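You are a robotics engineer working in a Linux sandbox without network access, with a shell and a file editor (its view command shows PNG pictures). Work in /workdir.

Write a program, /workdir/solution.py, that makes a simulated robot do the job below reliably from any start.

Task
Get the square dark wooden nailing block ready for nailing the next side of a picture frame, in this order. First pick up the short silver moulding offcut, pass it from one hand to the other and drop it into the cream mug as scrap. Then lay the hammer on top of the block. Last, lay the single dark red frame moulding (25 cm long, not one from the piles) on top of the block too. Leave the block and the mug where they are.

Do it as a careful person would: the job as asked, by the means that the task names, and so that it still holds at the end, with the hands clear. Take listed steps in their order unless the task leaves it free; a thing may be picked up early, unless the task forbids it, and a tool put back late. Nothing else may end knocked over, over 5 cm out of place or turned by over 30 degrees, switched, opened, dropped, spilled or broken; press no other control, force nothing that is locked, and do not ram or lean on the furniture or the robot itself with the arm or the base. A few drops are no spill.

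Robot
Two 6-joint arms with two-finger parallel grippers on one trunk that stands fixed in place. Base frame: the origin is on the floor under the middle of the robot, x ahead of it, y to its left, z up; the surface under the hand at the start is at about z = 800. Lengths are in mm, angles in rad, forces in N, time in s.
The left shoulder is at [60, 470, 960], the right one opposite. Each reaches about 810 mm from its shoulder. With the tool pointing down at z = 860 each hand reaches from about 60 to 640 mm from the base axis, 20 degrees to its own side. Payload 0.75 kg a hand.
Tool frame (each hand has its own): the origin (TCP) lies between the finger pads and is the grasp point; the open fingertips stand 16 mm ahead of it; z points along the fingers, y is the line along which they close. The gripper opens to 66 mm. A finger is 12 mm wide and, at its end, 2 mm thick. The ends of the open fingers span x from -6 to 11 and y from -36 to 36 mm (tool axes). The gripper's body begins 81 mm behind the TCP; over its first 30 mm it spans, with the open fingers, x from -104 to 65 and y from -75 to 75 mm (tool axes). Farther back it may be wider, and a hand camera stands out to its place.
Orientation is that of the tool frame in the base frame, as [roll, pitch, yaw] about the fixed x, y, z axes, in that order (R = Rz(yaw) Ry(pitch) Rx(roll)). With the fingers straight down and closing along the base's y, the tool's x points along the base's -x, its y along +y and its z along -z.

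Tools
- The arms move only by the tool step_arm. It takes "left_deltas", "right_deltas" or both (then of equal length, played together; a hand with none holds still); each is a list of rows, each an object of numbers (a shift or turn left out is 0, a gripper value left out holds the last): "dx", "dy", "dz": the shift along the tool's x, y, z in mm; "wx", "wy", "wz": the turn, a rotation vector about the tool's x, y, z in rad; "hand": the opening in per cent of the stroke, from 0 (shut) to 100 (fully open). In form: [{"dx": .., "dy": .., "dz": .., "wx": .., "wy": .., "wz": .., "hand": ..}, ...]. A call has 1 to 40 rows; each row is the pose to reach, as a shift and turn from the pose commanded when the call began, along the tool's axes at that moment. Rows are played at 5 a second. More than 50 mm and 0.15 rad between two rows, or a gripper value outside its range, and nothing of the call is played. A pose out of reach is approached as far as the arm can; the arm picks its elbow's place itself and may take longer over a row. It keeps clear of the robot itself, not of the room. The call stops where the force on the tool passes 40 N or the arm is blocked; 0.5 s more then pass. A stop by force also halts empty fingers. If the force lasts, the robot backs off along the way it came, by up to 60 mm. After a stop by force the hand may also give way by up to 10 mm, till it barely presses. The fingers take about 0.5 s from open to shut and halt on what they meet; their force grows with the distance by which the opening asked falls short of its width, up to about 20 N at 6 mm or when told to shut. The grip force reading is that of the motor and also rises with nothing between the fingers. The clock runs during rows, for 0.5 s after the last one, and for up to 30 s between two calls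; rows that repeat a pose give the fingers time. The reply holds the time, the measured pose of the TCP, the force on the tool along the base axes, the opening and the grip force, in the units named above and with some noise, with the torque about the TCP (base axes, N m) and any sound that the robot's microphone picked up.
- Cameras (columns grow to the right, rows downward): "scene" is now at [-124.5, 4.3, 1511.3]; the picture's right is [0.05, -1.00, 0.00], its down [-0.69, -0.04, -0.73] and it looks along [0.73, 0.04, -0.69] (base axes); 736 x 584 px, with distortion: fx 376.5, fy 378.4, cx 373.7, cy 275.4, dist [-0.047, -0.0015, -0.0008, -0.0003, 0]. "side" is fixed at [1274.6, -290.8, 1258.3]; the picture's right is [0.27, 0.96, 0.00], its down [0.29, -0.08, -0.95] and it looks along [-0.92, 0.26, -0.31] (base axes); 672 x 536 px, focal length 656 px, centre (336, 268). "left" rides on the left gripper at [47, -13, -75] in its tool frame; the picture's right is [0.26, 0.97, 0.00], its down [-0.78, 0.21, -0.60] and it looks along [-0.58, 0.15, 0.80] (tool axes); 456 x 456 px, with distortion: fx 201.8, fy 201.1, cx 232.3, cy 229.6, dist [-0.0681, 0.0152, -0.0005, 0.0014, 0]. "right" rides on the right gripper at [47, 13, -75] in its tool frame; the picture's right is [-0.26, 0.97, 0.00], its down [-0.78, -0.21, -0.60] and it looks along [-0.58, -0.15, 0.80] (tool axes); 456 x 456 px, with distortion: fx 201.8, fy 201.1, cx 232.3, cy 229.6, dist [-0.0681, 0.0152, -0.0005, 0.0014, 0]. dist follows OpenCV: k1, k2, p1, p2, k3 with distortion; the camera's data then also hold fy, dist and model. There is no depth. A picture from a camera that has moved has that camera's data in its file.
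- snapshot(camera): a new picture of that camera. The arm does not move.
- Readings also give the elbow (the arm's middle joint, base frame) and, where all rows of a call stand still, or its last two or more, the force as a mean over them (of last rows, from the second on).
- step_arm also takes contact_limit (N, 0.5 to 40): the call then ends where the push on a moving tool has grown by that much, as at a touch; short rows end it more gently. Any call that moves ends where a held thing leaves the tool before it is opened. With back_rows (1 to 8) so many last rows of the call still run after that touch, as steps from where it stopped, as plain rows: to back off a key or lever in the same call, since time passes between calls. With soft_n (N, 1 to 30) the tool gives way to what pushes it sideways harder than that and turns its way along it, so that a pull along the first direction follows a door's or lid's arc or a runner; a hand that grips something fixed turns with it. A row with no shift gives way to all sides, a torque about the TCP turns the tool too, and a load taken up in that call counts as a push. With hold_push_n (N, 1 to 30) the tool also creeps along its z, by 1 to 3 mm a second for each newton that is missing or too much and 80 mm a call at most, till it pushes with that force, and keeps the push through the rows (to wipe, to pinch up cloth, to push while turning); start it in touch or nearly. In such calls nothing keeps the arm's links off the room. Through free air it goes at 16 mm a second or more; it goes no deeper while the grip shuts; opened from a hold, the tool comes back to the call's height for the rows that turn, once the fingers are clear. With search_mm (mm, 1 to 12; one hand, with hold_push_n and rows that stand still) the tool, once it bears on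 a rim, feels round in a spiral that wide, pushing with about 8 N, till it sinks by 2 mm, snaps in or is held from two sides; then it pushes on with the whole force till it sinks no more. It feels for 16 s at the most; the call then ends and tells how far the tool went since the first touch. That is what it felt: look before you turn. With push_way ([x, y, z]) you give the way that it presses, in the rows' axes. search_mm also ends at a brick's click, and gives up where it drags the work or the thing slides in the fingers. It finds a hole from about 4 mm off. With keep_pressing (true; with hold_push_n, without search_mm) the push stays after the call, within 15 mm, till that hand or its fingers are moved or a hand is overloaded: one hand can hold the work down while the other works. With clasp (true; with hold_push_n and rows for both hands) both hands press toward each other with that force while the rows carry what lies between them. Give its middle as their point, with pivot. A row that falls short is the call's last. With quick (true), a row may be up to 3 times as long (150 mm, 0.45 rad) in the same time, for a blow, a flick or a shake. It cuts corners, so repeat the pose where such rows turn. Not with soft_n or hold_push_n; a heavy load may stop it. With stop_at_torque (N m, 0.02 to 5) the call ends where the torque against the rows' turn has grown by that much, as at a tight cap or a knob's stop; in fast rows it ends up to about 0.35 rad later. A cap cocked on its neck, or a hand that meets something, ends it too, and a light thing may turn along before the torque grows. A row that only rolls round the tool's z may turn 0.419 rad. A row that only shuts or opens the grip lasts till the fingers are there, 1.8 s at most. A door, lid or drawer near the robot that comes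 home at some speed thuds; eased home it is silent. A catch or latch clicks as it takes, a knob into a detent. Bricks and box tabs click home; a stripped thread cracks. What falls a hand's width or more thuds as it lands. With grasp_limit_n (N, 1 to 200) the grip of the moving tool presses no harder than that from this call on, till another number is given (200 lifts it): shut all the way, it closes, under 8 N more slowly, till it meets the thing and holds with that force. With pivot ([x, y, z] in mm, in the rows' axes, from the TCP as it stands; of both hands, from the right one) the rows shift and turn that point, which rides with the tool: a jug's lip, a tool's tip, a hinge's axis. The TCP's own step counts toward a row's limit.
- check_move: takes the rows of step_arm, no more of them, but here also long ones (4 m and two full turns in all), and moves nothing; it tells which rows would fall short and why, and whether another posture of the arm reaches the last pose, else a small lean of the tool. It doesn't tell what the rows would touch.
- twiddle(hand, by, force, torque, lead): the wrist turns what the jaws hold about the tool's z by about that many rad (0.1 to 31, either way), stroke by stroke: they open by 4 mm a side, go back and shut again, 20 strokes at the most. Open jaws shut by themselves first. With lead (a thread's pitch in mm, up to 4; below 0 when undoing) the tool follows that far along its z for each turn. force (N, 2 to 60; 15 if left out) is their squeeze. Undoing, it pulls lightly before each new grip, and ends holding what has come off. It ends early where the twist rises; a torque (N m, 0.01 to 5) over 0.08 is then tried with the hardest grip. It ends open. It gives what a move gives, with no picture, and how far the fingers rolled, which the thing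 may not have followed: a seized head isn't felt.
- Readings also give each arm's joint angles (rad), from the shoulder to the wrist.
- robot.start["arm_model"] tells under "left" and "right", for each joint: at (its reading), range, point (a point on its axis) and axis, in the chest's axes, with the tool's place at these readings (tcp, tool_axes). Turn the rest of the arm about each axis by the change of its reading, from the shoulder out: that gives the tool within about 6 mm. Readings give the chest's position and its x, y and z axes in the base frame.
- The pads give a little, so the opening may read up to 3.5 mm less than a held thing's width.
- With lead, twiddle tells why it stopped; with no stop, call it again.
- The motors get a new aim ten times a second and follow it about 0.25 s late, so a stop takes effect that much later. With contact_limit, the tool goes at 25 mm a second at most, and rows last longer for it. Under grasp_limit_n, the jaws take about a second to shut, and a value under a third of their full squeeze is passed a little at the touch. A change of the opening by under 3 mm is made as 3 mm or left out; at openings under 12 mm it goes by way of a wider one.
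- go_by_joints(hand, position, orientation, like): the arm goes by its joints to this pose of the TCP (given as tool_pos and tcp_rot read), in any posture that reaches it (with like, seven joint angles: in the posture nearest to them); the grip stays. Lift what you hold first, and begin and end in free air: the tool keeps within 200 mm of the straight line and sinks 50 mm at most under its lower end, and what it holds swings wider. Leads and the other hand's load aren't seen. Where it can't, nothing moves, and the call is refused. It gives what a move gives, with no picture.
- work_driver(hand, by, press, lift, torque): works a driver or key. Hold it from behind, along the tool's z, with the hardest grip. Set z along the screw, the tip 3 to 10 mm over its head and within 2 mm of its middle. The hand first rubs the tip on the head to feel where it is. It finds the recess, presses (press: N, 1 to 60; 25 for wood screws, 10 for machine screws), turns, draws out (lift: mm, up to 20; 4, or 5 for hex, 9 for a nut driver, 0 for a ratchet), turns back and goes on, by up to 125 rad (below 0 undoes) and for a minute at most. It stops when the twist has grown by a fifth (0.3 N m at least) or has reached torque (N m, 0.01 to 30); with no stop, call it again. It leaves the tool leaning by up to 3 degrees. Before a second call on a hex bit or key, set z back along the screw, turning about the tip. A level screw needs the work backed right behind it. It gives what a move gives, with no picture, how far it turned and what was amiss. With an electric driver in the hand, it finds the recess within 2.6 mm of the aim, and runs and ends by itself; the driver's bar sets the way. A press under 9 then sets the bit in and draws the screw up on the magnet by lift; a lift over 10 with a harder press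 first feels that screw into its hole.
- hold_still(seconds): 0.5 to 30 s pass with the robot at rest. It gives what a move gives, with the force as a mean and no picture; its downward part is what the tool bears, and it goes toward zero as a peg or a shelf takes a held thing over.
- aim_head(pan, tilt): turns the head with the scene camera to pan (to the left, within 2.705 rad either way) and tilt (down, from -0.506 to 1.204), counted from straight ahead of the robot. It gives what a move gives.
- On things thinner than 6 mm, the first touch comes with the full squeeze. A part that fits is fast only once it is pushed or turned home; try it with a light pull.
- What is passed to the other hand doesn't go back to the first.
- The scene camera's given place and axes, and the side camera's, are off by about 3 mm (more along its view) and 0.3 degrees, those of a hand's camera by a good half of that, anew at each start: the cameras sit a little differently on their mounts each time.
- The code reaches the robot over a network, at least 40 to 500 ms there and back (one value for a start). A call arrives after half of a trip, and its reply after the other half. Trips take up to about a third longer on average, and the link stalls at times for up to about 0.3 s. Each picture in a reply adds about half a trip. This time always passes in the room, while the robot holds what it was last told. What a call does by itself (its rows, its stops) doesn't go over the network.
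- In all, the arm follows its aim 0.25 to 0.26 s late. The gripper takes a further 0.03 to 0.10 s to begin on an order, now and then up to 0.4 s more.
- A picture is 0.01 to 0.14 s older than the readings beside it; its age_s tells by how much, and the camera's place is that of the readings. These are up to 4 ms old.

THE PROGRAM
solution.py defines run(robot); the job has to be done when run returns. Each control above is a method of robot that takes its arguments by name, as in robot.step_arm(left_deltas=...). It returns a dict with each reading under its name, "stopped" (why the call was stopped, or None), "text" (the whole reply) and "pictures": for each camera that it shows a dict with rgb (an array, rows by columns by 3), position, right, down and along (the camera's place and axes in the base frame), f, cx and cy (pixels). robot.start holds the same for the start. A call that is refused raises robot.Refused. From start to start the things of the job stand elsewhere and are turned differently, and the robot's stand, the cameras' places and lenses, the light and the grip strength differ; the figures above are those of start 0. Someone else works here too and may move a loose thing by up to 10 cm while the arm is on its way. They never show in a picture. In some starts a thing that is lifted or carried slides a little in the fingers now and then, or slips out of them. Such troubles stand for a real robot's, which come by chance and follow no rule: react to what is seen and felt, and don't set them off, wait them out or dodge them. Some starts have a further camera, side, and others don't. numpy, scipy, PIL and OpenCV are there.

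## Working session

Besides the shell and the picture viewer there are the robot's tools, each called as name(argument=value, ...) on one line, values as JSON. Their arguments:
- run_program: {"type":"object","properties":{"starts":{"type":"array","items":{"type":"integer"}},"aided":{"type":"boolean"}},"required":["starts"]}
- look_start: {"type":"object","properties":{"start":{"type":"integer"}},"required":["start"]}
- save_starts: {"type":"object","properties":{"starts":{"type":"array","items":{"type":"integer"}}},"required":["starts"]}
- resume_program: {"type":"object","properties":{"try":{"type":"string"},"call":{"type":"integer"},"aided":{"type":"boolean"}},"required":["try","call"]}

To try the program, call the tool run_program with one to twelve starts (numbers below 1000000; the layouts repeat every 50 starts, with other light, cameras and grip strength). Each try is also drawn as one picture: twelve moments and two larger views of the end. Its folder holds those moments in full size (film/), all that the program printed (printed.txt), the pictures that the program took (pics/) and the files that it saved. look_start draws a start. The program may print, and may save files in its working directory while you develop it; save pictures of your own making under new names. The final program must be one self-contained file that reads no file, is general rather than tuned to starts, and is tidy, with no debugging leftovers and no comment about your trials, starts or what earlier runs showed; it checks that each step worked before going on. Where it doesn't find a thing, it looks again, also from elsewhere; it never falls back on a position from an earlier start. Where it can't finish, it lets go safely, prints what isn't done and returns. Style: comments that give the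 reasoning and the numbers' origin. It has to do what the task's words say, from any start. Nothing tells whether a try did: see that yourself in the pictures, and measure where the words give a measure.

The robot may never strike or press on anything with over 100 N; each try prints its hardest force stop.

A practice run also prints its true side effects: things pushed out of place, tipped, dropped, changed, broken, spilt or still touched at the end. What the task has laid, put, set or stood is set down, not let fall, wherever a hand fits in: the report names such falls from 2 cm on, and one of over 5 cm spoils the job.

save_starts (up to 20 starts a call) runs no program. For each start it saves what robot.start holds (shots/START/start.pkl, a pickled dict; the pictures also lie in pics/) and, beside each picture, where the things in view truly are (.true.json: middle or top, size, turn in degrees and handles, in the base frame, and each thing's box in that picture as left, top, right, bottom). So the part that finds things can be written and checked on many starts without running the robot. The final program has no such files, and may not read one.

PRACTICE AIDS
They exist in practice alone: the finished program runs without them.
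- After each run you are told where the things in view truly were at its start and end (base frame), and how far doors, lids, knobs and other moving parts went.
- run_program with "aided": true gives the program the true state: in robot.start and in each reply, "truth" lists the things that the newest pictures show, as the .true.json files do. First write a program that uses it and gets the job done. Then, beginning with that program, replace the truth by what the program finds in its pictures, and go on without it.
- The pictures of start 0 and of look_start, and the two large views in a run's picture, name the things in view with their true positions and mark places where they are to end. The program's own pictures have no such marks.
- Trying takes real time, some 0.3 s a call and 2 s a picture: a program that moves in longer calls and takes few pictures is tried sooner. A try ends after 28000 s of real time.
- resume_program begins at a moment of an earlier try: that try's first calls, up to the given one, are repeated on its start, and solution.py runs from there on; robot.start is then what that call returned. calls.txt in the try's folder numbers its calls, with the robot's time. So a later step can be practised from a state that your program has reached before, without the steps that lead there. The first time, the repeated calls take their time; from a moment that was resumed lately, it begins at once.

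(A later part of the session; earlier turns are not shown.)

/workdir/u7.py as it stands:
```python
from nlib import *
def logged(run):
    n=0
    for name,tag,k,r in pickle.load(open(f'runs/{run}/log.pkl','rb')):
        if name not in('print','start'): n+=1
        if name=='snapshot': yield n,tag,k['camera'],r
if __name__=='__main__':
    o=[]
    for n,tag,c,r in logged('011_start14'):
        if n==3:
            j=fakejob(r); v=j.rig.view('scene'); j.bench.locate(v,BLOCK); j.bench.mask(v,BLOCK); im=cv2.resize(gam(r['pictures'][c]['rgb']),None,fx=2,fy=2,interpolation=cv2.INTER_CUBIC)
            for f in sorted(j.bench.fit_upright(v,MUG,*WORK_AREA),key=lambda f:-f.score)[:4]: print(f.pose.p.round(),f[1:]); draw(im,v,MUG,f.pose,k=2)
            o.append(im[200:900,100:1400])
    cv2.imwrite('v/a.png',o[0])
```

```bash
cd /workdir && cat p/d_bench.py p/e_arms.py
```

```text
# ------------------------------------------------------------------------------------------------- bench

WORK_AREA = ((480, 0), (310, 580))    # the middle and half size of what the hands reach of the table
ON_A_SURFACE = (6, 6, 1, 0.01, 0.01, 0.1)    # a lying thing can only be off in x, y and yaw


def is_cream(view, mug):
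    """Any dark spot fits the mouth's outline; the mug's rim is as bright as the table, and its mouth a plain shade of it."""
    rim, mouth = (np.median(view.colours(mug.apply(ring(radius, 0))), axis=0) for radius in (MUG_RADIUS - 1.5, 25))
    return rim[2] > np.percentile(view.log[..., 2], 70) - 0.2 and (mouth - rim).min() > -1.1 and np.ptp(mouth - rim) < 0.4


class Bench:
    """Where the things were last known to be."""

    def __init__(self):
        self.where = {}
        self.carried = set()
        self.tried = []    # each grip tried so far, with the stick and the place where it lay

    def depth_on_block(self, points):
        """How far inside the edges of the block's top each point is; negative outside."""
        x, y, _ = np.moveaxis(self.where[BLOCK].inv().apply(points), -1, 0)
        return np.minimum(np.minimum(x - BLOCK_NEAR, BLOCK_FAR - x), BLOCK_HALF_WIDTH - np.abs(y))

    def come_to_rest(self, stick, point, yaw, rest):
        """The stick's pose with its weight as low as table and block allow; it may lean on the block's edge."""
        level = Pose([*point[:2], TABLE + rest.height], turn('z', yaw) @ turn('x', rest.roll))
        spine, balance = level.apply(stick.spine), level.apply(stick.balance)
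        lifted = self.depth_on_block(spine) > 4
        if not lifted.any():
            return level
        levers = np.c_[np.ones(len(spine)), spine[:, :2] - balance[:2]]
        rise, *slopes = linprog([1, 0, 0], -levers, -BLOCK_HEIGHT * lifted, bounds=[(0, None), (-0.6, 0.6), (-0.6, 0.6)]).x
        return level.turned(spin(np.arctan([slopes[1], -slopes[0], 0])), balance).raised(rise)

    def lies_on_block(self, stick):
        """Whether it lies level on the top itself, its middle and its weight a finger's width inside the edges."""
        pose = self.where[stick]
        depth = self.depth_on_block(pose.apply([np.zeros(3), stick.balance])).min()
        return is_level(pose) and depth > 15 and self.overlap(stick, pose) < 0.3

    def gap_to_block(self, points):
        local = self.where[BLOCK].inv().apply(points)
        return np.min([np.linalg.norm(local - np.clip(local, part.min(axis=0), part.max(axis=0)), axis=1)
                       for part in BLOCK.parts], axis=0)

    def gap_to_mug(self, points):
        """The offcut may stand above the rim, and the handle is allowed for on all sides."""
        across = np.linalg.norm(points[:, :2] - self.where[MUG].p[:2], axis=1)
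        return np.min([np.hypot(excess(across, radius), excess(points[:, 2], top)) for radius, top in
                       ((MUG_RADIUS + 4, MUG_RIM + 15), (MUG_RADIUS + MUG_HANDLE, MUG_RIM - 12))], axis=0)

    def gap_to_others(self, points, stick):
        spines = [self.where[other].apply(other.spine) for other in (OFFCUT, HAMMER, MOULDING)
                  if other in self.where and other is not stick]
        return cKDTree(np.vstack(spines)).query(points)[0] - 9 if spines else np.full(points.shape[:-1], np.inf)

    def locate(self, view, shape, region=WORK_AREA):
        """Notes where the shape is found in the region; returns whether it is."""
        fits = (self.fit_stick if isinstance(shape, Stick) else self.fit_upright)(view, shape, *region)
        fits = [fit for fit in fits if fit.seen > 0.4 and fit.quality > self.least_quality(view, shape, fit.pose)]
        if fits:
            self.where[shape] = best_of(fits).pose
        return bool(fits)

    def least_quality(self, view, shape, pose):
        """On the table a whole outline shows. Against the block's grain and chips part of it is lost, most of all
        the wooden handle's; there less is asked if a change in the picture backs the fit.
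        """
        if not isinstance(shape, Stick):
            return 0.75
        if self.depth_on_block(pose.apply(shape.spine)).max() < 0:
            return 0.82
        return (0.55 if shape is HAMMER else 0.7) - 0.15 * (view.likely is not None)

    def mask(self, view, shape):
        if shape is BLOCK:
            view.mark_block(self.where[BLOCK])
        elif shape is MUG:
            view.hide([np.vstack([ring(MUG_RADIUS + 3, 0), ring(MUG_RADIUS + 3, -MUG_HEIGHT)])], self.where[MUG])
        else:
            view.hide(shape.parts, self.where[shape])

    def fit_upright(self, view, shape, middle, span):
        if shape in self.where:    # others move a thing by 10 cm at most
            middle, span = self.where[shape].p, (130, 130)
        if shape is BLOCK:    # it stands with its fence toward the back
            poses, cell = [flat([*middle[:2], BLOCK_TOP], yaw) for yaw in steps(0.5, 0.1)], 8
        else:
            poses, cell = [flat([*middle[:2], MUG_RIM], 0)], 3
        shifts = box(steps(span[0], cell), steps(span[1], cell), (0,))
        fits = [view.refine(shape, pose, ON_A_SURFACE, 8)
                for part in np.array_split(shifts, 6) for pose in view.search(shape, poses, part, cell, keep=3)]
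        return [fit for fit in fits if shape is BLOCK or is_cream(view, fit.pose)]

    def locate_across_mug(self, view):
        """Notes the offcut's place if it has come to lie across the mug's rim; returns whether it has."""
        shifts, mug = box(steps(24, 3), steps(24, 3), (0,)), self.where[MUG].p
        poses = [Pose(mug + rest.height * UP, turn('z', yaw) @ turn('x', rest.roll))
                 for rest in OFFCUT.rests for yaw in steps(np.pi, 0.15)]
        fit = best_of(view.refine(OFFCUT, pose, ON_A_SURFACE, 5) for pose in view.search(OFFCUT, poses, shifts, 3))
        across = fit.seen > 0.6 and fit.quality > 0.78    # the mug's own edges make up to 0.6
        if across:
            self.where[OFFCUT] = fit.pose
        return across

    def fit_stick(self, view, stick, middle, span):
        # The steps in yaw and place keep the stick's ends within the search's reach.
        yaws = np.linspace(0, 2 * np.pi, int(stick.half / 2), endpoint=False)
        middle, shifts = np.r_[middle[:2], TABLE + 10], box(steps(span[0], 6), steps(span[1], 6), (0,))
        shifts = shifts[view.is_likely(middle + shifts)]
        if not len(shifts):
            return []
        fits = []
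        poses = [flat(middle, yaw) for yaw in yaws]
        starts = view.search(stick, poses, shifts, 5.5, keep=8)
        if stick in self.where:    # a faint outline near its last place must not be crowded out by stark ones
            near = shifts[np.linalg.norm((middle + shifts - self.where[stick].p)[:, :2], axis=1) < 110]
            starts += view.search(stick, poses, near, 5.5, keep=4) if len(near) else []
        for found in starts:
            ends = found.apply([(-stick.half, 0, 0), (stick.half, 0, 0)])
            for rest in stick.rests:
                fit = view.refine(stick, self.rest_in_line(view.pose.p, stick, ends, rest), ON_A_SURFACE, 8)
                pose = self.come_to_rest(stick, fit.pose.p, fit.pose.yaw, rest)
                if view.is_likely(pose.apply(stick.spine)).mean() > 0.75:
                    fits.append(fit._replace(pose=pose, score=fit.score - self.doubt(stick, pose)))
        return fits

    def doubt(self, stick, pose):
        """Unless a picture clearly says so, a stick has not rolled over, swung round, gone far or climbed the block,
        and it does not lie where another one does.
        """
        last = self.where.get(stick, flat(pose.p, pose.yaw))
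        return (0.04 * (stick.rest(pose) is not stick.rest(last)) + 0.06 * (np.cos(pose.yaw - last.yaw) < 0)
                + 0.1 * (np.linalg.norm(pose.p - last.p) > 200) + 0.3 * (pose.p[2] > TABLE + 20 and stick not in self.carried)
                + 0.4 * self.overlap(stick, pose))

    def overlap(self, stick, pose):
        """The share of the stick that is within a shadow's width of another one."""
        return np.mean(self.gap_to_others(pose.apply(stick.spine), stick) < 12)

    def rest_in_line(self, eye, stick, ends, rest):
        """A picture gives only the rays to a stick's ends; the heights come from what it would rest on there."""
        for _ in range(3):
            along = ends[1] - ends[0]
            pose = self.come_to_rest(stick, ends.mean(axis=0), np.arctan2(along[1], along[0]), rest)
            heights = pose.apply([(-stick.half, 0, 0), (stick.half, 0, 0)])[:, 2]
            ends = eye + (ends - eye) * ((heights - eye[2]) / (ends[:, 2] - eye[2]))[:, None]
        return pose


# -------------------------------------------------------------------------------------------------- arms

UPPER_ARM, FOREARM, WRIST_TO_TCP = 305.8, 300.0, 200.0    # between the joints of the arm model
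MAX_STRETCH = 590.0    # shoulder to wrist, a little short of a straight elbow
STROKE, FINGERTIP, PAD_X = 66.0, 16.0, 3.0    # the pads' middle lies 3 mm along the tool's x


class Arm:
    def __init__(self, rig, side):
        self.rig, self.side = rig, side
        start = rig.robot.start
        self.shoulder = np.add(start['chest position'], start['arm_model'][side]['point'][1])
        self.outward = np.sign(self.shoulder[1])
        self.park = Pose([330, 470 * self.outward, 1080], tool_axes(0))    # clear of the scene camera's view
        self.load, self.held, self.load_width = None, None, None    # the thing, its pose in the tool, its width
        self.origin = None    # the tool's pose over the free table that the load came from

    @property
    def pose(self):
        reading = self.rig.reading
        return Pose(reading[self.side + '_tool_pos'], turn('xyz', reading[self.side + '_tcp_rot']))

    @property
    def width(self):
        return self.rig.reading[self.side + '_gripper_width']

    @property
    def push(self):
        """The upward force on the tool, friction included."""
        return self.rig.reading[self.side + '_wrist_force'][2]

    def wrist(self, pose):
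        return pose.backed(WRIST_TO_TCP).p

    def stretch(self, pose):
        return np.linalg.norm(self.wrist(pose) - self.shoulder)

    def azimuth(self, pose):
        x, y, _ = self.wrist(pose) - self.shoulder
        return np.arctan2(y, x)

    def elbow(self, pose):
        stretch = self.stretch(pose)
        cosine = (UPPER_ARM ** 2 + stretch ** 2 - FOREARM ** 2) / (2 * UPPER_ARM * stretch)
        rise = np.arcsin((self.wrist(pose) - self.shoulder)[2] / stretch) + np.arccos(np.clip(cosine, -1, 1))
        return self.shoulder + UPPER_ARM * (np.cos(rise) * heading(self.azimuth(pose)) + np.sin(rise) * UP)

    def wrist_bend(self, pose):
        return np.arccos(np.clip(unit(self.wrist(pose) - self.elbow(pose)) @ pose.R[:, 2], -1, 1))

    def balls(self, pose, opening):
        """Centres and radii of balls that fill the camera, the gripper's body, the fingers and the forearm."""
        balls = [(47, 0, -75, 24), (-80, 0, -103, 28), (0, 0, -165, 35)] + [(0, y, -118, 30) for y in steps(78, 39)]
        for z, beyond_pad, radius in ((11, 1, 5), (-4, 4, 7), (-22, 8, 11), (-45, 14, 17), (-72, 20, 22)):
            balls += [(PAD_X, side * (opening / 2 + beyond_pad), z, radius) for side in (-1, 1)]
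        balls = np.array(balls)
        forearm = np.linspace(self.wrist(pose), self.elbow(pose), 7)
        return np.vstack([pose.apply(balls[:, :3]), forearm]), np.r_[balls[:, 3], np.full(7, 36)]

    def check_reach(self, pose):
        if self.stretch(pose) > UPPER_ARM + FOREARM:
            raise Setback(f'the {self.side} hand does not reach that far')

    def within_reach(self, pose):
        x, y, z = self.wrist(pose) - self.shoulder
        return pose.shifted(-excess(np.hypot(x, y), np.sqrt(MAX_STRETCH ** 2 - z ** 2)) * heading(self.azimuth(pose)))

    def lean_and_yaw(self, pose):
        """The tool's lean from straight down and its yaw, counted so that no path crosses the last joint's stop."""
        lean = unit(np.cross(-UP, pose.R[:, 2])) * np.arccos(np.clip(-pose.R[2, 2], -1, 1))
        yaw, azimuth = Pose(pose.p, spin(-lean) @ pose.R @ FINGERS_DOWN).yaw, self.azimuth(pose)
        return np.r_[lean, azimuth + wrap(yaw - azimuth)]

    def path(self, start, goal, count):
        """Poses on the straight way, eased in and out."""
        first, last = self.lean_and_yaw(start), self.lean_and_yaw(goal)
        poses = []
        for share in (1 - np.cos(np.pi * np.arange(1, count + 1) / count)) / 2:
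            angles = first + share * (last - first)
            poses.append(self.within_reach(Pose(start.p + share * (goal.p - start.p), spin(angles[:3]) @ tool_axes(angles[3]))))
        return poses

    def rows_needed(self, goal, step):
        """Easing makes the fastest row 1.6 times the mean, which keeps it under 50 mm and 0.15 rad."""
        swing = np.linalg.norm(self.lean_and_yaw(goal) - self.lean_and_yaw(self.pose))
        return int(np.ceil(max(np.linalg.norm(goal.p - self.pose.p) / step, swing / 0.075, 1)))

    def move(self, goal, step=25.0, opening=None):
        self.rig.move({self: goal}, step, opening)

    def settle(self, goal):
        """Friction leaves the tool short of its aim; asking for what is still missing takes that up."""
        for _ in range(3):
            off = self.within_reach(goal).inv() @ self.pose
            if np.linalg.norm(off.p) < 2.5 and Rotation.from_matrix(off.R).magnitude() < 0.02:
                return
            self.move(goal)

    def sink(self, goal, step=12.0):
        """Lowers the tool in steps until it bears on something or reaches goal; returns whether it bears.

        At long reach friction reads as up to 40 N along the arm, which would trip a contact limit, and the tool
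        may stick for 30 mm of command. Upward, friction reads under 9 N, so a touch is told by that push alone.
        """
        for _ in range(20):
            left = self.pose.p[2] - goal.p[2]
            if self.push > 11:
                # Fingertips that press on wood jam as they open or shut. The arm gives way at 2 N a mm or less,
                # so this takes the push off without lifting them.
                self.move(self.pose.raised(self.push / 2))
                return True
            if left < 3:
                break
            self.move(goal.raised(left - min(step, 17 - self.push, left + 4)), 12)
        return False

    def fingers(self, opening):
        """A stop by force halts the fingers on their way; the order is then given again."""
        for _ in range(3):
            self.rig.call('step_arm', **{self.side + '_deltas': [{'hand': per_cent(opening)}] * 2})
            if not self.rig.reading['stopped']:
                return
        raise Setback(self.rig.reading['stopped'])

    def grips(self, width):
        """Whether the fingers squeeze something that wide; the pads give by up to 3.5 mm."""
        return abs(self.width - width) < 5 and self.rig.reading[self.side + '_gripper_force'] > 8

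    def take_load(self, stick, held):
        self.load, self.held, self.load_width, self.origin = stick, held, self.width, self.pose

    def release(self, gap=18.0):
        self.load = None
        self.fingers(self.width + gap)


def per_cent(opening):
    return float(np.clip(100 * opening / STROKE, 0, 100))


def row(shift, opening):
    values = np.r_[shift.p, Rotation.from_matrix(shift.R).as_rotvec()]
    numbers = dict(zip(('dx', 'dy', 'dz', 'wx', 'wy', 'wz'), map(float, values)))
    return numbers if opening is None else {**numbers, 'hand': per_cent(opening)}


class Rig:
    """The robot with its latest readings."""

    def __init__(self, robot, bench):
        self.robot, self.bench, self.reading = robot, bench, robot.start
        self.arms = Arm(self, 'left'), Arm(self, 'right')

    def call(self, name, **arguments):
        """Makes a call, then checks that the hands still hold what they held."""
        try:
            self.reading = getattr(self.robot, name)(**arguments)
        except self.robot.Refused as refusal:
            raise Setback(f'refused: {refusal}')
        for arm in self.arms:
            stick = arm.load
            if stick and abs(arm.width - arm.load_width) > 7:
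                self.bench.where[stick] = arm.pose @ arm.held
                arm.load_width = arm.width
                if arm.width < 8:
                    arm.load = None
                raise Setback(f'the {stick.name} slipped in the {arm.side} hand')

    def view(self, camera):
        view = View(self.robot.snapshot(camera=camera)['pictures'][camera])
        for arm in self.arms:
            if camera == arm.side:
                view.hide(finger_parts(arm.width, FINGER_MASK), arm.pose)
            elif camera == 'scene':    # the balls are grown by the error of the readings
                centres, radii = arm.balls(arm.pose, arm.width)
                view.hide_balls(centres, radii + 15)
        return view

    def move(self, goals, step=25.0, opening=None):
        """Moves the arms to their goals at step mm a row.

        Near full stretch friction alone can hold an arm back or read as the 40 N that stop a call; there the move
        is taken up again.
        """
        for _ in range(4):
            trouble = self.play(goals, step, opening)
            if not trouble:
                return
            if max(arm.stretch(arm.pose) for arm in goals) < 560:
                break
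        raise Setback(trouble)

    def play(self, goals, step, opening):
        """Plays the straight ways to the goals; returns what went wrong, if anything.

        Rows count from the measured pose but are added to the commanded one, so what makes up for sag is kept.
        """
        count = max(arm.rows_needed(goal, step) for arm, goal in goals.items())
        paths = {arm: [arm.pose] + arm.path(arm.pose, goal, count) for arm, goal in goals.items()}
        for first in range(0, count, 36):
            deltas = {}
            for arm, path in paths.items():
                rows = [row(path[first].inv() @ pose, 0 if arm.load else opening) for pose in path[first + 1:first + 37]]
                deltas[arm.side + '_deltas'] = rows + rows[-1:]
            self.call('step_arm', **deltas)
            if self.reading['stopped']:
                return self.reading['stopped']
        if any(np.linalg.norm(arm.pose.p - path[-1].p) > 55 for arm, path in paths.items()):
            return 'an arm fell short'
```

```bash
cd /workdir && cat p/f_plan.py p/z_dev.py build.py pr.py sh.py calls.py
```

```text
# ---------------------------------------------------------------------------------------------- planning
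# Choices are ranked by a cost in which 10 is about a mild lean of the tool and 100 is likely trouble.

PITCHES = np.radians(np.arange(0, 41, 5))    # beyond 40 degrees the hand's camera comes down on the thing
CARRY = 50.0    # above the block's top: a hanging hammer head clears it, and what slips has not far to fall


class Grip(namedtuple('Grip', 'along way pitch roll')):
    """Where on a stick's length the pads close, which way the hand heads along it (1 or -1), and how it leans."""

    def tool(self, stick, pose):
        """The tool's pose at the stick, with the lowest corner of the open fingers level with its underside."""
        rest, x = stick.rest(pose), self.way * pose.R[:, 0]
        y = unit(np.cross(UP, x))
        lean = tool_axes(0, self.pitch, self.roll)
        corners = box((PAD_X - 5, PAD_X + 5), np.array([-0.5, 0.5]) * stick.opening, (FINGERTIP,)) @ lean.T
        pads = lean @ (PAD_X, 0, FINGERTIP - 9)
        frame = Pose(pose.apply([self.along, 0, 0]), np.c_[x, y, np.cross(x, y)])
        return frame @ Pose([-pads[0], -pads[1], -rest.height - corners[:, 2].min()], lean)

    def above(self, stick, place):
        """Where the way down onto place begins.

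        A pinch is a weak hinge. Where the hammer's head is behind the fingers it can sag until it hangs, and would
        jam if lowered straight; coming down at a slant from the head's side lays it flat again.
        """
        slant = 45.0 if stick is HAMMER and self.way > 0 else 0.0
        return self.tool(stick, place).shifted(CARRY * UP - slant * place.R[:, 0])

    def cost(self):
        pitch, roll = np.degrees([self.pitch, self.roll])
        return 0.25 * pitch + 0.5 * abs(roll) + 0.06 * roll ** 2


def cheapest(plans):
    return min(plans, key=lambda plan: plan.cost)


def stretch_cost(stretch):
    return 5 * excess(stretch, MAX_STRETCH - 4) + 0.2 * excess(stretch, 560)


def posture_cost(arm, tool):
    """Keeps off a straight elbow, a straight wrist and the stops of the last two joints (2.2 and 3.05 rad)."""
    twist, bend = abs(arm.lean_and_yaw(tool)[3] - arm.azimuth(tool)), arm.wrist_bend(tool)
    return (stretch_cost(arm.stretch(tool)) + 2 * twist + 60 * excess(twist, 2.0)
            + 150 * excess(0.35, bend) + 300 * excess(bend, 2.0))


def tool_cost(bench, arm, stick, tool, opening):
    """Posture and nearness to other things. It is judged 10 mm up, as the fingertips are meant to touch down."""
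    centres, radii = arm.balls(tool.raised(10), opening)
    gaps = ((bench.gap_to_mug(centres), 25), (bench.gap_to_block(centres), 8), (bench.gap_to_others(centres, stick), 12))
    return posture_cost(arm, tool.raised(20)) + sum(3 * excess(wanted, (gap - radii).min()) for gap, wanted in gaps)


Pick = namedtuple('Pick', 'cost arm grip')


def pick_options(bench, arm, stick, pitches=PITCHES, behind=0.0):
    """For each way round and pitch, the pick with the best roll; behind sets the pads back."""
    pose = bench.where[stick]
    rolls = np.radians(steps(24 if stick is HAMMER else 16, 4))    # only the handle is round enough for more
    failed = [grip for thing, place, grip in bench.tried if thing is stick and np.linalg.norm(place - pose.p) < 10]
    for way, pitch in product((1, -1), pitches):
        # The more the fingers lean, the farther from the hammer's head they must close.
        along = stick.balance[0] - way * behind + (1 + 15 * pitch) * (stick is HAMMER)
        grips = [Grip(along, way, pitch, roll) for roll in rolls]
        cost, grip = min((grip.cost() + tool_cost(bench, arm, stick, grip.tool(stick, pose), stick.opening), grip)
                         for grip in grips)
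        # What has left the stick lying where it was would likely do so again.
        yield Pick(cost + sum(12 for old in failed if old.way == way and abs(old.pitch - pitch) < 0.1), arm, grip)


def places_on_block(bench, stick, rest):
    """Poses for the stick on the block's top, best first, with their costs.

    Both things are about as long as the top, so they lie side by side: the hammer in the right half, where the
    right hand reaches, and the moulding in the left.
    """
    if stick is HAMMER:
        options = box(steps(70, 5), np.arange(-65, 0, 5), np.radians(np.arange(0, 360, 5)))
    else:
        options = box(np.arange(-50, -15, 5), np.arange(35, 75, 5), np.radians(np.r_[steps(15, 5), 180 + steps(15, 5)]))
    middles, yaws = options[:, :2], options[:, 2:]
    spine = stick.spine @ turn('x', rest.roll).T
    x = middles[:, :1] + np.cos(yaws) * spine[:, 0] - np.sin(yaws) * spine[:, 1]
    y = middles[:, 1:] + np.sin(yaws) * spine[:, 0] + np.cos(yaws) * spine[:, 1]
    inside = np.minimum(x - BLOCK_NEAR, BLOCK_HALF_WIDTH - np.abs(y))
    middle_inside = np.minimum(middles[:, 0] - BLOCK_NEAR, BLOCK_HALF_WIDTH - np.abs(middles[:, 1]))
    cost = 0.3 * excess(6, inside.min(axis=1)) + 0.6 * excess(55, middle_inside)
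    if stick is HAMMER:    # the head lies wholly on the top; only the handle's end may bear on the fence
        head = spine[:, 0] < stick.balance[0]
        cost += 3 * excess(6, inside[:, head].min(axis=1)) + 3 * excess(x[:, head].max(axis=1), BLOCK_FENCE - 22)
        cost += 15 * (x.max(axis=1) > BLOCK_FENCE - 17) + 2 * excess(y.max(axis=1), 10)
    else:
        cost += 2 * excess(x.max(axis=1), BLOCK_FENCE - 30)
    block = bench.where[BLOCK]
    cost += 1.5 * excess(35, bench.gap_to_others(block.apply(np.stack([x, y, 0 * x + 10], -1)), stick).min(axis=1))
    best = np.argsort(cost)[:1500]
    return [block @ Pose([*middles[i], rest.height], turn('z', yaws[i, 0]) @ turn('x', rest.roll)) for i in best], cost[best]


Transfer = namedtuple('Transfer', 'cost arm grip release place')


def plan_transfer(bench, arms, stick):
    """Chooses arm, grip and place together, since near full reach one lean has to serve both ends."""
    rest = stick.rest(bench.where[stick])
    places, place_costs = places_on_block(bench, stick, rest)
    origins, axes = np.array([place.p for place in places]), np.array([place.R for place in places])
    plans = []
    for arm in arms:
        for pick_cost, _, grip in pick_options(bench, arm, stick):
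            # A roll that only the pick needs can be given up: the thing then rocks level as it is set down.
            for roll in {grip.roll, grip.roll / 2, 0.0}:
                release = grip._replace(roll=roll)
                tool = places[0].inv() @ release.tool(stick, places[0]).raised(20)
                stretches = np.linalg.norm(origins + axes @ arm.wrist(tool) - arm.shoulder, axis=1)
                for i in np.argsort(place_costs + stretch_cost(stretches))[:5]:
                    cost = tool_cost(bench, arm, stick, release.tool(stick, places[i]), rest.width + 18)
                    centres, radii = arm.balls(release.above(stick, places[i]), rest.width)
                    cost += 3 * excess(20, (bench.gap_to_mug(centres) - radii).min())
                    cost += pick_cost + place_costs[i] + 40 * abs(grip.roll - roll)
                    plans.append(Transfer(cost, arm, grip, release, places[i]))
    return cheapest(plans)


Pull = namedtuple('Pull', 'cost tool opening drag')


def plan_pull(bench, arm, stick):
    """How to draw a far stick closer over the table: gripped anywhere, or else hooked with shut fingers."""
    pose = bench.where[stick]
    spine, balance = pose.apply(stick.spine), pose.apply(stick.balance)
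    x, y, _ = balance - arm.shoulder
    azimuth = np.arctan2(y, x)
    holds = [(30 * abs(roll) + 0.05 * abs(along), Grip(along, way, PITCHES[-1], roll).tool(stick, pose), stick.opening)
             for along, way, roll in product(steps(stick.half - 35, 20), (1, -1), np.radians(steps(24, 8)))
             if stick is not HAMMER or along > stick.balance[0]]
    # A hook needs room beside the stick, and far from its balance it would only turn it.
    tips = (spine + 32 * heading(azimuth)) * (1, 1, 0) + (TABLE + 5) * UP
    holds += [(20 + 0.5 * np.linalg.norm(tip - balance), Pose(tip, tool_axes(azimuth, PITCHES[-1])).backed(FINGERTIP), 0)
              for tip in tips[cKDTree(spine).query(tips)[0] > 20]]
    _, tool, opening = min(holds, key=lambda hold: hold[0] + tool_cost(bench, arm, stick, *hold[1:]))
    pulls = []
    for swerve, length in product(steps(0.6, 0.3), (70, 100, 130)):
        drag = -length * heading(azimuth + swerve)
        swept = np.vstack([spine + share * drag for share in (0.33, 0.67, 1)])
        gaps = bench.gap_to_mug(swept), bench.gap_to_block(swept), bench.gap_to_others(swept, stick)
        cost = tool_cost(bench, arm, stick, tool.shifted(drag), opening) + sum(2 * excess(30, gap.min()) for gap in gaps)
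        pulls.append(Pull(cost + 0.3 * excess(np.hypot(x + drag[0], y + drag[1]), 540), tool, opening, drag))
    return cheapest(pulls)


# ---------------------------------------------------------------- dev only
import pickle, time, sys, builtins
LOG = []; TR = {}
KEY = {'silver offcut': 'silver', 'red moulding': 'twenty', 'hammer': 'hammer', 'mug': 'mug', 'block': 'nailinT'}
def print(*a):
    t = ' '.join(map(str, a)); LOG.append(('print', '', {}, t))
    if not t.startswith('.') or VERBOSE: builtins.print('[%d]' % SPY.n, t[:230])
VERBOSE = False
class Spy:
    def __init__(s, robot):
        s._r = robot; s.start = robot.start; s.Refused = robot.Refused; s.n = 0; s.last = robot.start
        LOG.append(('start', '', {}, robot.start))
    def __getattr__(s, name):
        f = getattr(s._r, name)
        def g(**k):
            r = f(**k); s.n += 1
            fr = sys._getframe(1); st = []
            while fr and len(st) < 8: st.append(fr.f_code.co_name); fr = fr.f_back
            tag = next((n for n in st if n not in ('view', 'call', 'move', 'settle', 'fingers', 'release', 'g', 'w', 'sink', 'play')), '')
            LOG.append((name, tag, k, r))
            if name == 'snapshot':
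                r['reading'] = s.last
                for t in r.get('truth', []): TR[t['name'][:6] + ('T' if 'top' in t else '')] = t
            else: s.last = r
            if r['stopped'] and 'as much as was asked' not in r['text'] or 'out of reach' in r['text'] or 'thud' in r['text']:
                print('!!', tag, [l[:110] for l in r['text'].split('\n') if not l.startswith(('left_', 'right_', 'chest', 'head', 't:', 'left joints', 'right joints'))])
            return r
        return g
def truepose(shape):
    t = TR.get(KEY[shape.name])
    if t is None: return None
    if shape is BLOCK: return flat(t['top'], np.radians(t['yaw'] + 90))
    p = flat(t['centre'], np.radians(t['yaw']))
    return flat([*p.apply([-19, 0, 0])[:2], MUG_RIM], 0) if shape is MUG else Pose(p.apply([0, -3 * (shape is HAMMER), 0]), p.R)
def err(shape, pose):
    t = truepose(shape)
    if t is None or pose is None: return str(pose)
    a = getattr(shape, 'balance', np.zeros(3))
    d = t.inv().apply(pose.apply(a)) - a
    return '%s(%.0f %.0f %.0f y%.0f r%.0f|t%s)' % (shape.name[:3], *d, np.degrees(wrap(pose.yaw - t.yaw)), np.degrees(np.arctan2(pose.R[2, 1], pose.R[2, 2])), TR[KEY[shape.name]].get('tilt'))
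LASTFIT = []
_best = best_of
def best_of(fits):
    f = _best(fits); LASTFIT.append('q%.2f/%.1f' % (f.quality, f.seen)); return f
def hook(cls, name, after):
    f = getattr(cls, name)
    def w(*a, **k):
        del LASTFIT[:]
        try: r = f(*a, **k)
        except Setback: print('.' + name, 'setback', LASTFIT[-2:]); raise
        after(r, *a, **k); return r
    setattr(cls, name, w)
def inhand(tag, job, arm):
    if TR and arm.load:
        job.rig.view(arm.side); print('.' + tag, err(arm.load, arm.pose @ arm.held), 'w', arm.width)
hook(Job, 'survey', lambda r, j: print('.survey', *[err(s, j.bench.where[s]) for s in (BLOCK, MUG, *j.found)], *LASTFIT, 'mug', j.scrapped))
hook(Job, 'look_at_stick', lambda r, j, arm, s, p: print('.look', err(s, r), *LASTFIT))
hook(Job, 'look_at_offer', lambda r, j, g, t, p, a, sp: print('.offer', r and np.round(t.pose.R.T @ (r.p - p.p)), *LASTFIT))
hook(Job, 'look_at_mug', lambda r, j, arm: print('.mug', r, err(MUG, j.bench.where[MUG]), err(OFFCUT, arm.pose @ arm.held), *LASTFIT))
hook(Job, 'pick', lambda r, j, arm, s, g: inhand('lifted %s w%d p%.0f r%.0f' % (arm.side, g.way, *np.degrees(g[2:])), j, arm))
hook(Job, 'pull_closer', lambda r, j, a, s: print('pulled', s.name))
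hook(Arm, 'sink', lambda r, a, g, *k: print('.sink', r, 'left %.0f' % (a.pose.p[2] - g.p[2]), 'xy', (a.pose.p - g.p)[:2].round(), 'Fz', a.rig.reading[a.side + '_wrist_force'][2]))
hook(Job, 'carry', lambda r, j, arm, g: inhand('carried', j, arm))
hook(Job, 'look_at_load', lambda r, j, a: print('.load', a.held.apply([50 * np.sign(a.held.R[2, 0]), 0, 0]).round(), *LASTFIT))
_run = run
def run(robot):
    global SPY
    SPY = Spy(robot); t0 = time.process_time()
    try: _run(SPY)
    finally:
        print('t', SPY.last['t'], 'cpu %.0f' % (time.process_time() - t0)); pickle.dump(LOG, open('log.pkl', 'wb'))
import sys,glob
parts=sorted(glob.glob('p/[a-g]_*.py'))+['p/%s.py'%a for a in sys.argv[1:]]
open('solution.py','w').write(''.join(open(f).read() for f in parts))
compile(open('solution.py').read(),'solution.py','exec')
import pickle,sys,re
# pr.py RUN [from [to]]
run=sys.argv[1]; a=int(sys.argv[2]) if len(sys.argv)>2 else 0; b=int(sys.argv[3]) if len(sys.argv)>3 else 9999
n=0; print('==',run)
for name,tag,k,r in pickle.load(open(f'runs/{run}/log.pkl','rb')):
    if name=='print':
        if r.startswith('.survey') and n>5: r=re.sub(r'(blo|mug)\([^)]*\) ','',r)
        if a<=n<=b: print(n,r[:170])
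    elif name!='start': n+=1
# sh.py RUN cols scale n1 n2 .. : pictures by call number (scene cropped round the block)
import pickle,sys,cv2,numpy as np
from mont import mont
L=pickle.load(open(f'runs/{sys.argv[1]}/log.pkl','rb')); n=0; o=[]
for name,tag,k,r in L:
    if name not in('print','start'): n+=1
    if name=='snapshot' and (str(n) in sys.argv[4:] or tag in sys.argv[4:]):
        c=k['camera']; im=r['pictures'][c]['rgb'][...,::-1]
        if c=='scene': im=cv2.resize(im[170:410,170:570],None,fx=1.5,fy=1.5,interpolation=cv2.INTER_CUBIC)
        im=np.ascontiguousarray((255*(im/255.)**0.7).astype(np.uint8)); cv2.putText(im,f'{n} {tag} {c}',(3,14),0,0.5,(0,255,0),1); o.append(im)
mont(o,'v/m.png',int(sys.argv[2]),float(sys.argv[3]))
import pickle,sys,numpy as np
L=pickle.load(open(f'runs/{sys.argv[1]}/log.pkl','rb')); a=int(sys.argv[2]); b=int(sys.argv[3]); side=sys.argv[4] if len(sys.argv)>4 else None
n=0
for name,tag,k,r in L:
    if name=='print':
        if a<=n<=b: print('      #',r[:200])
        continue
    if name!='start': n+=1
    if not a<=n<=b: continue
    if name=='snapshot': print(n,'snap',tag,k['camera']); continue
    for s in ('left','right'):
        if s+'_deltas' in k and (side is None or s[0]==side):
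            print(n,s[0],'t',r['t'],'rows',len(k[s+'_deltas']),r[s+'_tool_pos'],'F',r[s+'_wrist_force'],'w',r[s+'_gripper_width'],r[s+'_gripper_force'],(r['stopped'] or '')[:70], [l for l in r['text'].split('\n') if 'sound' in l or 'thud' in l])
```

```bash
cd /workdir && python build.py z_dev && timeout 500 python u8.py '01[01]*' h 2>&1 | tail -30
```

```text
010/1 58  |  -2  -2 q0.93 |  -1  -2 q0.88 |  -0  -2 q0.94
010/15 72  |  16  -2 q0.87 |  23  -7 q0.68
010/15 93  |  15  -5 q0.90 |  17  -7 q0.87
010/15 111  |  11   1 q0.89 |   6  -3 q0.91 |   0  -4 q0.95
010/17 65  |  -8  -0 q0.93 |  -4  -4 q0.75 MOVED55
010/17 73  |  -4 -11 q0.96 |   2 -12 q0.95 |  13 -11 q0.68
010/2 63  |   4   6 q0.88 |  -1   2 q0.88 |   2   0 q0.93
010/3 65  | -13   4 q0.95 | -15   7 q0.80
010/3 82  |  -8   5 q0.93 |  -0   5 q0.92 |   2   7 q0.96
010/5 60  |  -2  -1 q0.89 | LOST q0.37 MOVED95
010/5 68  |   7   3 q0.97 |   4   4 q0.94 |   2   6 q0.94
011/10 63  |   2  -1 q0.94 |  -3  -1 q0.95 |  -4  -1 q0.92
011/12 76  |   5  -3 q0.95 |   4  -7 q0.94 |   1  -8 q0.94
011/13 61  |   5  10 q0.88 |   2   9 q0.82 |  -0   8 q0.89
011/16 68  |  -6   2 q0.98 |  -5   1 q0.95 |  -5   1 q0.95
011/6 63  |  14 -11 q0.88
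011/6 68  |  12 -10 q0.90 |  -3 -15 q0.98 |  -7 -15 q0.98
011/7 64  |  -5  -0 q0.88 |  -1  -0 q0.77 |   3   6 q0.98
011/9 93  |  -3   0 q0.99 |   0  -2 q0.96 |   1  -2 q0.86
```

run_program(starts=[9,13,14,18,19,20], aided=true)

```text
start 9: the program ran to its end; ended at 195 s after 131 calls; force stops 0; side effects: none; picture: runs/014_start9/film.png
truly, at the start (base frame, mm): silver moulding offcut middle [348.0, 269.0, 809.0], turned -46.0 degrees; mug middle [296.0, -190.0, 847.0], turned 46.0 degrees; hammer middle [702.0, -223.0, 810.0], turned -22.0 degrees; nailing block top [522.0, 50.0, 830.0], turned -91.0 degrees; twenty-five centimetre red frame moulding middle [575.0, 292.0, 809.0], turned 24.0 degrees; nailing block middle [530.0, 50.0, 818.0], turned -90.0 degrees
truly, at the end (base frame, mm): silver moulding offcut middle [291.0, -195.0, 838.0], turned 47.0 degrees; mug middle [296.0, -190.0, 847.0], turned 47.0 degrees; hammer middle [527.0, 30.0, 844.0], turned 16.0 degrees; nailing block top [522.0, 50.0, 830.0], turned -91.0 degrees; twenty-five centimetre red frame moulding middle [479.0, 87.0, 839.0], turned 12.0 degrees; drill speed switch middle [423.0, -537.0, 826.0], slid to 0.0 (shut 0.0, open 10.0); cordless drill middle [423.0, -610.0, 825.0], turned -3.0 degrees; charcoal picture frame middle [294.0, -624.0, 827.0], turned -92.0 degrees; drill trigger middle [448.0, -607.0, 825.0], slid to -0.0 (shut 0.0, open 8.0); black picture frame middle [292.0, -622.0, 809.0], turned -90.0 degrees; drill clutch ring middle [487.0, -568.0, 825.0], turned to -0.0 degrees (shut 0.0, open 288.0); drill chuck middle [520.0, -570.0, 824.0], turned to -0.0 degrees (shut 0.0, open 360.0); rear battery catch middle [386.0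, -699.0, 826.0], turned to -0.0 degrees (shut 0.0, open 10.0); drill battery middle [414.0, -699.0, 825.0], turned -3.0 degrees; black spacer strip middle [566.0, -670.0, 803.0], turned -161.0 degrees; black spacer strip middle [582.0, -655.0, 803.0], turned -161.0 degrees
truly, parts that move: drill speed switch slides from 0 (shut) to 10 (open) mm: 0 at the start, 0 to 0 on the way, 0 at the end; drill trigger slides from 0 (shut) to 8 (open) mm: -0 at the start, -0 to -0 on the way, -0 at the end; drill clutch ring turns from 0 (shut) to 288 (open) degrees: -0 at the start, -0 to -0 on the way, -0 at the end; drill chuck turns from 0 (shut) to 360 (open) degrees: -0 at the start, -0 to -0 on the way, -0 at the end; rear battery catch turns from 0 (shut) to 10 (open) degrees: -0 at the start, -0 to -0 on the way, -0 at the end; front clamp screw turns from 0 (shut) to 1440 (open) degrees: 0 at the start, 0 to 0 on the way, 0 at the end; red mini drawer slides from 0 (shut) to 88 (open) mm: 0 at the start, 0 to 0 on the way, 0 at the end; blue mini drawer slides from 0 (shut) to 88 (open) mm: -0 at the start, -0 to -0 on the way, -0 at the end
[131] Done.
[131] t 195.0 cpu 21

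start 13: the program ran to its end; ended at 197 s after 115 calls; force stops 0; side effects: none; picture: runs/014_start13/film.png
truly, at the start (base frame, mm): silver moulding offcut middle [237.0, 198.0, 809.0], turned 85.0 degrees; mug middle [386.0, -388.0, 847.0], turned -22.0 degrees; hammer middle [571.0, -173.0, 810.0], turned -1.0 degrees; nailing block top [522.0, 0.0, 830.0], turned -91.0 degrees; twenty-five centimetre red frame moulding middle [524.0, 316.0, 809.0], turned -121.0 degrees; nailing block middle [530.0, 0.0, 818.0], turned -90.0 degrees
truly, at the end (base frame, mm): silver moulding offcut middle [360.0, -384.0, 838.0], turned 17.0 degrees; mug middle [386.0, -388.0, 847.0], turned -22.0 degrees; hammer middle [526.0, -16.0, 844.0], turned 17.0 degrees; nailing block top [522.0, 0.0, 830.0], turned -91.0 degrees; twenty-five centimetre red frame moulding middle [470.0, 66.0, 839.0], turned -179.0 degrees; drill speed switch middle [423.0, -587.0, 826.0], slid to 0.0 (shut 0.0, open 10.0); cordless drill middle [423.0, -660.0, 825.0], turned -3.0 degrees; charcoal picture frame middle [294.0, -674.0, 827.0], turned -92.0 degrees; drill clutch ring middle [487.0, -618.0, 825.0], turned to -0.0 degrees (shut 0.0, open 288.0); drill trigger middle [448.0, -657.0, 825.0], slid to -0.0 (shut 0.0, open 8.0); black picture frame middle [292.0, -672.0, 809.0], turned -90.0 degrees; drill chuck middle [520.0, -620.0, 824.0], turned to -0.0 degrees (shut 0.0, open 360.0); rear battery catch middle [386.0, -749.0, 826.0], turned to -0.0 degrees (shut 0.0, open 10.0); drill battery middle [414.0, -749.0, 825.0], turned -3.0 degrees; front clamp screw middle [508.0, 710.0, 823.0], turned to 0.0 degrees (shut 0.0, open 1440.0); front clamp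 jaw middle [560.0, 710.0, 821.0], slid to 0.0 (shut 0.0, open 12.0)
truly, parts that move: drill speed switch slides from 0 (shut) to 10 (open) mm: 0 at the start, 0 to 0 on the way, 0 at the end; drill clutch ring turns from 0 (shut) to 288 (open) degrees: -0 at the start, -0 to -0 on the way, -0 at the end; drill trigger slides from 0 (shut) to 8 (open) mm: -0 at the start, -0 to -0 on the way, -0 at the end; drill chuck turns from 0 (shut) to 360 (open) degrees: -0 at the start, -0 to -0 on the way, -0 at the end; rear battery catch turns from 0 (shut) to 10 (open) degrees: -0 at the start, -0 to -0 on the way, -0 at the end; front clamp screw turns from 0 (shut) to 1440 (open) degrees: 0 at the start, 0 to 0 on the way, 0 at the end; red mini drawer slides from 0 (shut) to 88 (open) mm: 0 at the start, 0 to 0 on the way, 0 at the end; front clamp jaw slides from 0 (shut) to 12 (open) mm: 0 at the start, 0 to 0 on the way, 0 at the end
[115] Done.
[115] t 197.3 cpu 21

start 14: the program ran to its end; ended at 187 s after 124 calls; force stops 0; side effects: none; picture: runs/014_start14/film.png
truly, at the start (base frame, mm): silver moulding offcut middle [303.0, 388.0, 809.0], turned -150.0 degrees; mug middle [330.0, -239.0, 847.0], turned -57.0 degrees; hammer middle [539.0, -225.0, 810.0], turned -135.0 degrees; nailing block top [522.0, 50.0, 830.0], turned -91.0 degrees; twenty-five centimetre red frame moulding middle [454.0, 312.0, 809.0], turned 101.0 degrees; nailing block middle [530.0, 50.0, 818.0], turned -90.0 degrees
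truly, at the end (base frame, mm): silver moulding offcut middle [312.0, -230.0, 838.0], turned 39.0 degrees; mug middle [330.0, -239.0, 847.0], turned -57.0 degrees; hammer middle [504.0, -22.0, 840.0], turned -168.0 degrees; nailing block top [522.0, 49.0, 830.0], turned -91.0 degrees; twenty-five centimetre red frame moulding middle [486.0, 94.0, 839.0], turned -167.0 degrees; drill speed switch middle [423.0, -537.0, 826.0], slid to 0.0 (shut 0.0, open 10.0); cordless drill middle [423.0, -610.0, 825.0], turned -3.0 degrees; charcoal picture frame middle [294.0, -624.0, 827.0], turned -92.0 degrees; drill trigger middle [448.0, -608.0, 825.0], slid to -0.0 (shut 0.0, open 8.0); black picture frame middle [292.0, -622.0, 809.0], turned -90.0 degrees; drill clutch ring middle [487.0, -568.0, 825.0], turned to -0.0 degrees (shut 0.0, open 288.0); drill chuck middle [520.0, -570.0, 824.0], turned to -0.0 degrees (shut 0.0, open 360.0); rear battery catch middle [385.0, -699.0, 826.0], turned to -0.0 degrees (shut 0.0, open 10.0); drill battery middle [414.0, -699.0, 825.0], turned -3.0 degrees; black spacer strip middle [566.0, -671.0, 803.0], turned -161.0 degrees; black spacer strip middle [581.0, -655.0, 803.0], turned -161.0 degrees
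truly, parts that move: drill speed switch slides from 0 (shut) to 10 (open) mm: 0 at the start, 0 to 0 on the way, 0 at the end; drill trigger slides from 0 (shut) to 8 (open) mm: -0 at the start, -0 to -0 on the way, -0 at the end; drill clutch ring turns from 0 (shut) to 288 (open) degrees: -0 at the start, -0 to -0 on the way, -0 at the end; drill chuck turns from 0 (shut) to 360 (open) degrees: -0 at the start, -0 to -0 on the way, -0 at the end; rear battery catch turns from 0 (shut) to 10 (open) degrees: -0 at the start, -0 to -0 on the way, -0 at the end; front clamp screw turns from 0 (shut) to 1440 (open) degrees: 0 at the start, 0 to 0 on the way, 0 at the end; red mini drawer slides from 0 (shut) to 88 (open) mm: 0 at the start, 0 to 0 on the way, 0 at the end; blue mini drawer slides from 0 (shut) to 88 (open) mm: -0 at the start, -0 to -0 on the way, -0 at the end
[124] Done.
[124] t 187.2 cpu 22

start 18: the program ran to its end; ended at 217 s after 143 calls; force stops 0; side effects: none; picture: runs/014_start18/film.png
truly, at the start (base frame, mm): silver moulding offcut middle [416.0, 396.0, 809.0], turned 97.0 degrees; mug middle [405.0, -285.0, 847.0], turned 37.0 degrees; hammer middle [608.0, -330.0, 810.0], turned -123.0 degrees; nailing block top [572.0, 50.0, 830.0], turned -91.0 degrees; twenty-five centimetre red frame moulding middle [571.0, 324.0, 809.0], turned -141.0 degrees; nailing block middle [580.0, 50.0, 818.0], turned -90.0 degrees
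truly, at the end (base frame, mm): silver moulding offcut middle [381.0, -299.0, 839.0], turned 23.0 degrees; mug middle [405.0, -285.0, 847.0], turned 37.0 degrees; hammer middle [517.0, -15.0, 840.0], turned -158.0 degrees; nailing block top [573.0, 49.0, 830.0], turned -91.0 degrees; twenty-five centimetre red frame moulding middle [556.0, 90.0, 839.0], turned -170.0 degrees; charcoal picture frame middle [344.0, -624.0, 827.0], turned -92.0 degrees; drill speed switch middle [473.0, -537.0, 826.0], slid to 0.0 (shut 0.0, open 10.0); black picture frame middle [342.0, -622.0, 809.0], turned -90.0 degrees; cordless drill middle [473.0, -610.0, 825.0], turned -3.0 degrees; drill trigger middle [498.0, -607.0, 825.0], slid to -0.0 (shut 0.0, open 8.0); drill clutch ring middle [537.0, -568.0, 825.0], turned to -0.0 degrees (shut 0.0, open 288.0); rear battery catch middle [436.0, -699.0, 826.0], turned to -0.0 degrees (shut 0.0, open 10.0); drill chuck middle [570.0, -570.0, 824.0], turned to -0.0 degrees (shut 0.0, open 360.0); drill battery middle [464.0, -699.0, 825.0], turned -3.0 degrees; black spacer strip middle [616.0, -670.0, 803.0], turned -161.0 degrees; black spacer strip middle [611.0, -683.0, 803.0], turned -161.0 degrees
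truly, parts that move: drill speed switch slides from 0 (shut) to 10 (open) mm: 0 at the start, 0 to 0 on the way, 0 at the end; drill trigger slides from 0 (shut) to 8 (open) mm: -0 at the start, -0 to -0 on the way, -0 at the end; drill clutch ring turns from 0 (shut) to 288 (open) degrees: -0 at the start, -0 to -0 on the way, -0 at the end; rear battery catch turns from 0 (shut) to 10 (open) degrees: -0 at the start, -0 to -0 on the way, -0 at the end; drill chuck turns from 0 (shut) to 360 (open) degrees: -0 at the start, -0 to -0 on the way, -0 at the end; front clamp screw turns from 0 (shut) to 1440 (open) degrees: 0 at the start, 0 to 0 on the way, 0 at the end; blue mini drawer slides from 0 (shut) to 88 (open) mm: -0 at the start, -0 to -0 on the way, -0 at the end; red mini drawer slides from 0 (shut) to 88 (open) mm: 0 at the start, 0 to 0 on the way, 0 at the end
[70] Setback: the hammer is not where it was seen.
[143] Done.
[143] t 217.2 cpu 27

start 19: the program ran to its end; ended at 205 s after 126 calls; force stops 0; side effects: none; picture: runs/014_start19/film.png
truly, at the start (base frame, mm): silver moulding offcut middle [234.0, 251.0, 809.0], turned -84.0 degrees; mug middle [423.0, -310.0, 847.0], turned -62.0 degrees; hammer middle [710.0, -276.0, 810.0], turned -24.0 degrees; nailing block top [522.0, 0.0, 830.0], turned -91.0 degrees; twenty-five centimetre red frame moulding middle [414.0, 197.0, 809.0], turned -178.0 degrees; nailing block middle [530.0, 0.0, 818.0], turned -90.0 degrees; drill speed switch middle [423.0, -587.0, 826.0], slid to 0.0 (shut 0.0, open 10.0)
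truly, at the end (base frame, mm): silver moulding offcut middle [422.0, -287.0, 838.0], turned 40.0 degrees; mug middle [423.0, -310.0, 847.0], turned -62.0 degrees; hammer middle [582.0, -22.0, 845.0], turned 16.0 degrees; nailing block top [522.0, 1.0, 830.0], turned -91.0 degrees; twenty-five centimetre red frame moulding middle [485.0, 44.0, 839.0], turned 169.0 degrees; drill speed switch middle [423.0, -587.0, 826.0], slid to 0.0 (shut 0.0, open 10.0); cordless drill middle [423.0, -660.0, 825.0], turned -3.0 degrees; charcoal picture frame middle [294.0, -674.0, 827.0], turned -92.0 degrees; drill clutch ring middle [487.0, -618.0, 825.0], turned to -0.0 degrees (shut 0.0, open 288.0); drill trigger middle [448.0, -657.0, 825.0], slid to -0.0 (shut 0.0, open 8.0); black picture frame middle [292.0, -672.0, 809.0], turned -90.0 degrees; drill chuck middle [520.0, -620.0, 824.0], turned to -0.0 degrees (shut 0.0, open 360.0); rear battery catch middle [386.0, -749.0, 826.0], turned to -0.0 degrees (shut 0.0, open 10.0); drill battery middle [414.0, -749.0, 825.0], turned -3.0 degrees; front clamp screw middle [508.0, 710.0, 823.0], turned to 0.0 degrees (shut 0.0, open 1440.0); front clamp jaw middle [560.0, 710.0, 821.0], slid to 0.0 (shut 0.0, open 12.0)
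truly, parts that move: drill speed switch slides from 0 (shut) to 10 (open) mm: 0 at the start, 0 to 0 on the way, 0 at the end; drill clutch ring turns from 0 (shut) to 288 (open) degrees: -0 at the start, -0 to -0 on the way, -0 at the end; drill trigger slides from 0 (shut) to 8 (open) mm: -0 at the start, -0 to -0 on the way, -0 at the end; drill chuck turns from 0 (shut) to 360 (open) degrees: -0 at the start, -0 to -0 on the way, -0 at the end; rear battery catch turns from 0 (shut) to 10 (open) degrees: -0 at the start, -0 to -0 on the way, -0 at the end; front clamp screw turns from 0 (shut) to 1440 (open) degrees: 0 at the start, 0 to 0 on the way, 0 at the end; red mini drawer slides from 0 (shut) to 88 (open) mm: 0 at the start, 0 to 0 on the way, 0 at the end; front clamp jaw slides from 0 (shut) to 12 (open) mm: 0 at the start, 0 to 0 on the way, 0 at the end
[126] Done.
[126] t 205.1 cpu 21

start 20: the program ran to its end; ended at 220 s after 125 calls; force stops 0; side effects: none; picture: runs/014_start20/film.png
truly, at the start (base frame, mm): silver moulding offcut middle [352.0, 413.0, 809.0], turned 113.0 degrees; mug middle [317.0, -359.0, 847.0], turned -129.0 degrees; hammer middle [548.0, -264.0, 810.0], turned -134.0 degrees; nailing block top [522.0, 0.0, 830.0], turned -91.0 degrees; twenty-five centimetre red frame moulding middle [560.0, 225.0, 809.0], turned -5.0 degrees; nailing block middle [530.0, 0.0, 818.0], turned -90.0 degrees
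truly, at the end (base frame, mm): silver moulding offcut middle [318.0, -345.0, 837.0], turned 6.0 degrees; mug middle [317.0, -359.0, 847.0], turned -128.0 degrees; hammer middle [503.0, -54.0, 840.0], turned -178.0 degrees; nailing block top [521.0, -4.0, 830.0], turned -92.0 degrees; twenty-five centimetre red frame moulding middle [482.0, 37.0, 839.0], turned -1.0 degrees; drill speed switch middle [423.0, -587.0, 826.0], slid to 0.0 (shut 0.0, open 10.0); cordless drill middle [423.0, -660.0, 825.0], turned -3.0 degrees; charcoal picture frame middle [294.0, -674.0, 827.0], turned -92.0 degrees; drill clutch ring middle [487.0, -618.0, 825.0], turned to -0.0 degrees (shut 0.0, open 288.0); drill trigger middle [448.0, -657.0, 825.0], slid to -0.0 (shut 0.0, open 8.0); black picture frame middle [292.0, -672.0, 809.0], turned -90.0 degrees; drill chuck middle [520.0, -620.0, 824.0], turned to -0.0 degrees (shut 0.0, open 360.0); rear battery catch middle [386.0, -749.0, 826.0], turned to -0.0 degrees (shut 0.0, open 10.0); drill battery middle [414.0, -749.0, 825.0], turned -3.0 degrees; front clamp screw middle [508.0, 710.0, 823.0], turned to 0.0 degrees (shut 0.0, open 1440.0); front clamp jaw middle [560.0, 710.0, 821.0], slid to 0.0 (shut 0.0, open 12.0)
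truly, parts that move: drill speed switch slides from 0 (shut) to 10 (open) mm: 0 at the start, 0 to 0 on the way, 0 at the end; drill clutch ring turns from 0 (shut) to 288 (open) degrees: -0 at the start, -0 to -0 on the way, -0 at the end; drill trigger slides from 0 (shut) to 8 (open) mm: -0 at the start, -0 to -0 on the way, -0 at the end; drill chuck turns from 0 (shut) to 360 (open) degrees: -0 at the start, -0 to -0 on the way, -0 at the end; rear battery catch turns from 0 (shut) to 10 (open) degrees: -0 at the start, -0 to -0 on the way, -0 at the end; front clamp screw turns from 0 (shut) to 1440 (open) degrees: 0 at the start, 0 to 0 on the way, 0 at the end; front clamp jaw slides from 0 (shut) to 12 (open) mm: 0 at the start, 0 to 0 on the way, 0 at the end; blue mini drawer slides from 0 (shut) to 88 (open) mm: -0 at the start, -0 to -0 on the way, -0 at the end
[9] Setback: the silver offcut has been moved.
[125] Done.
[125] t 219.4 cpu 26
```

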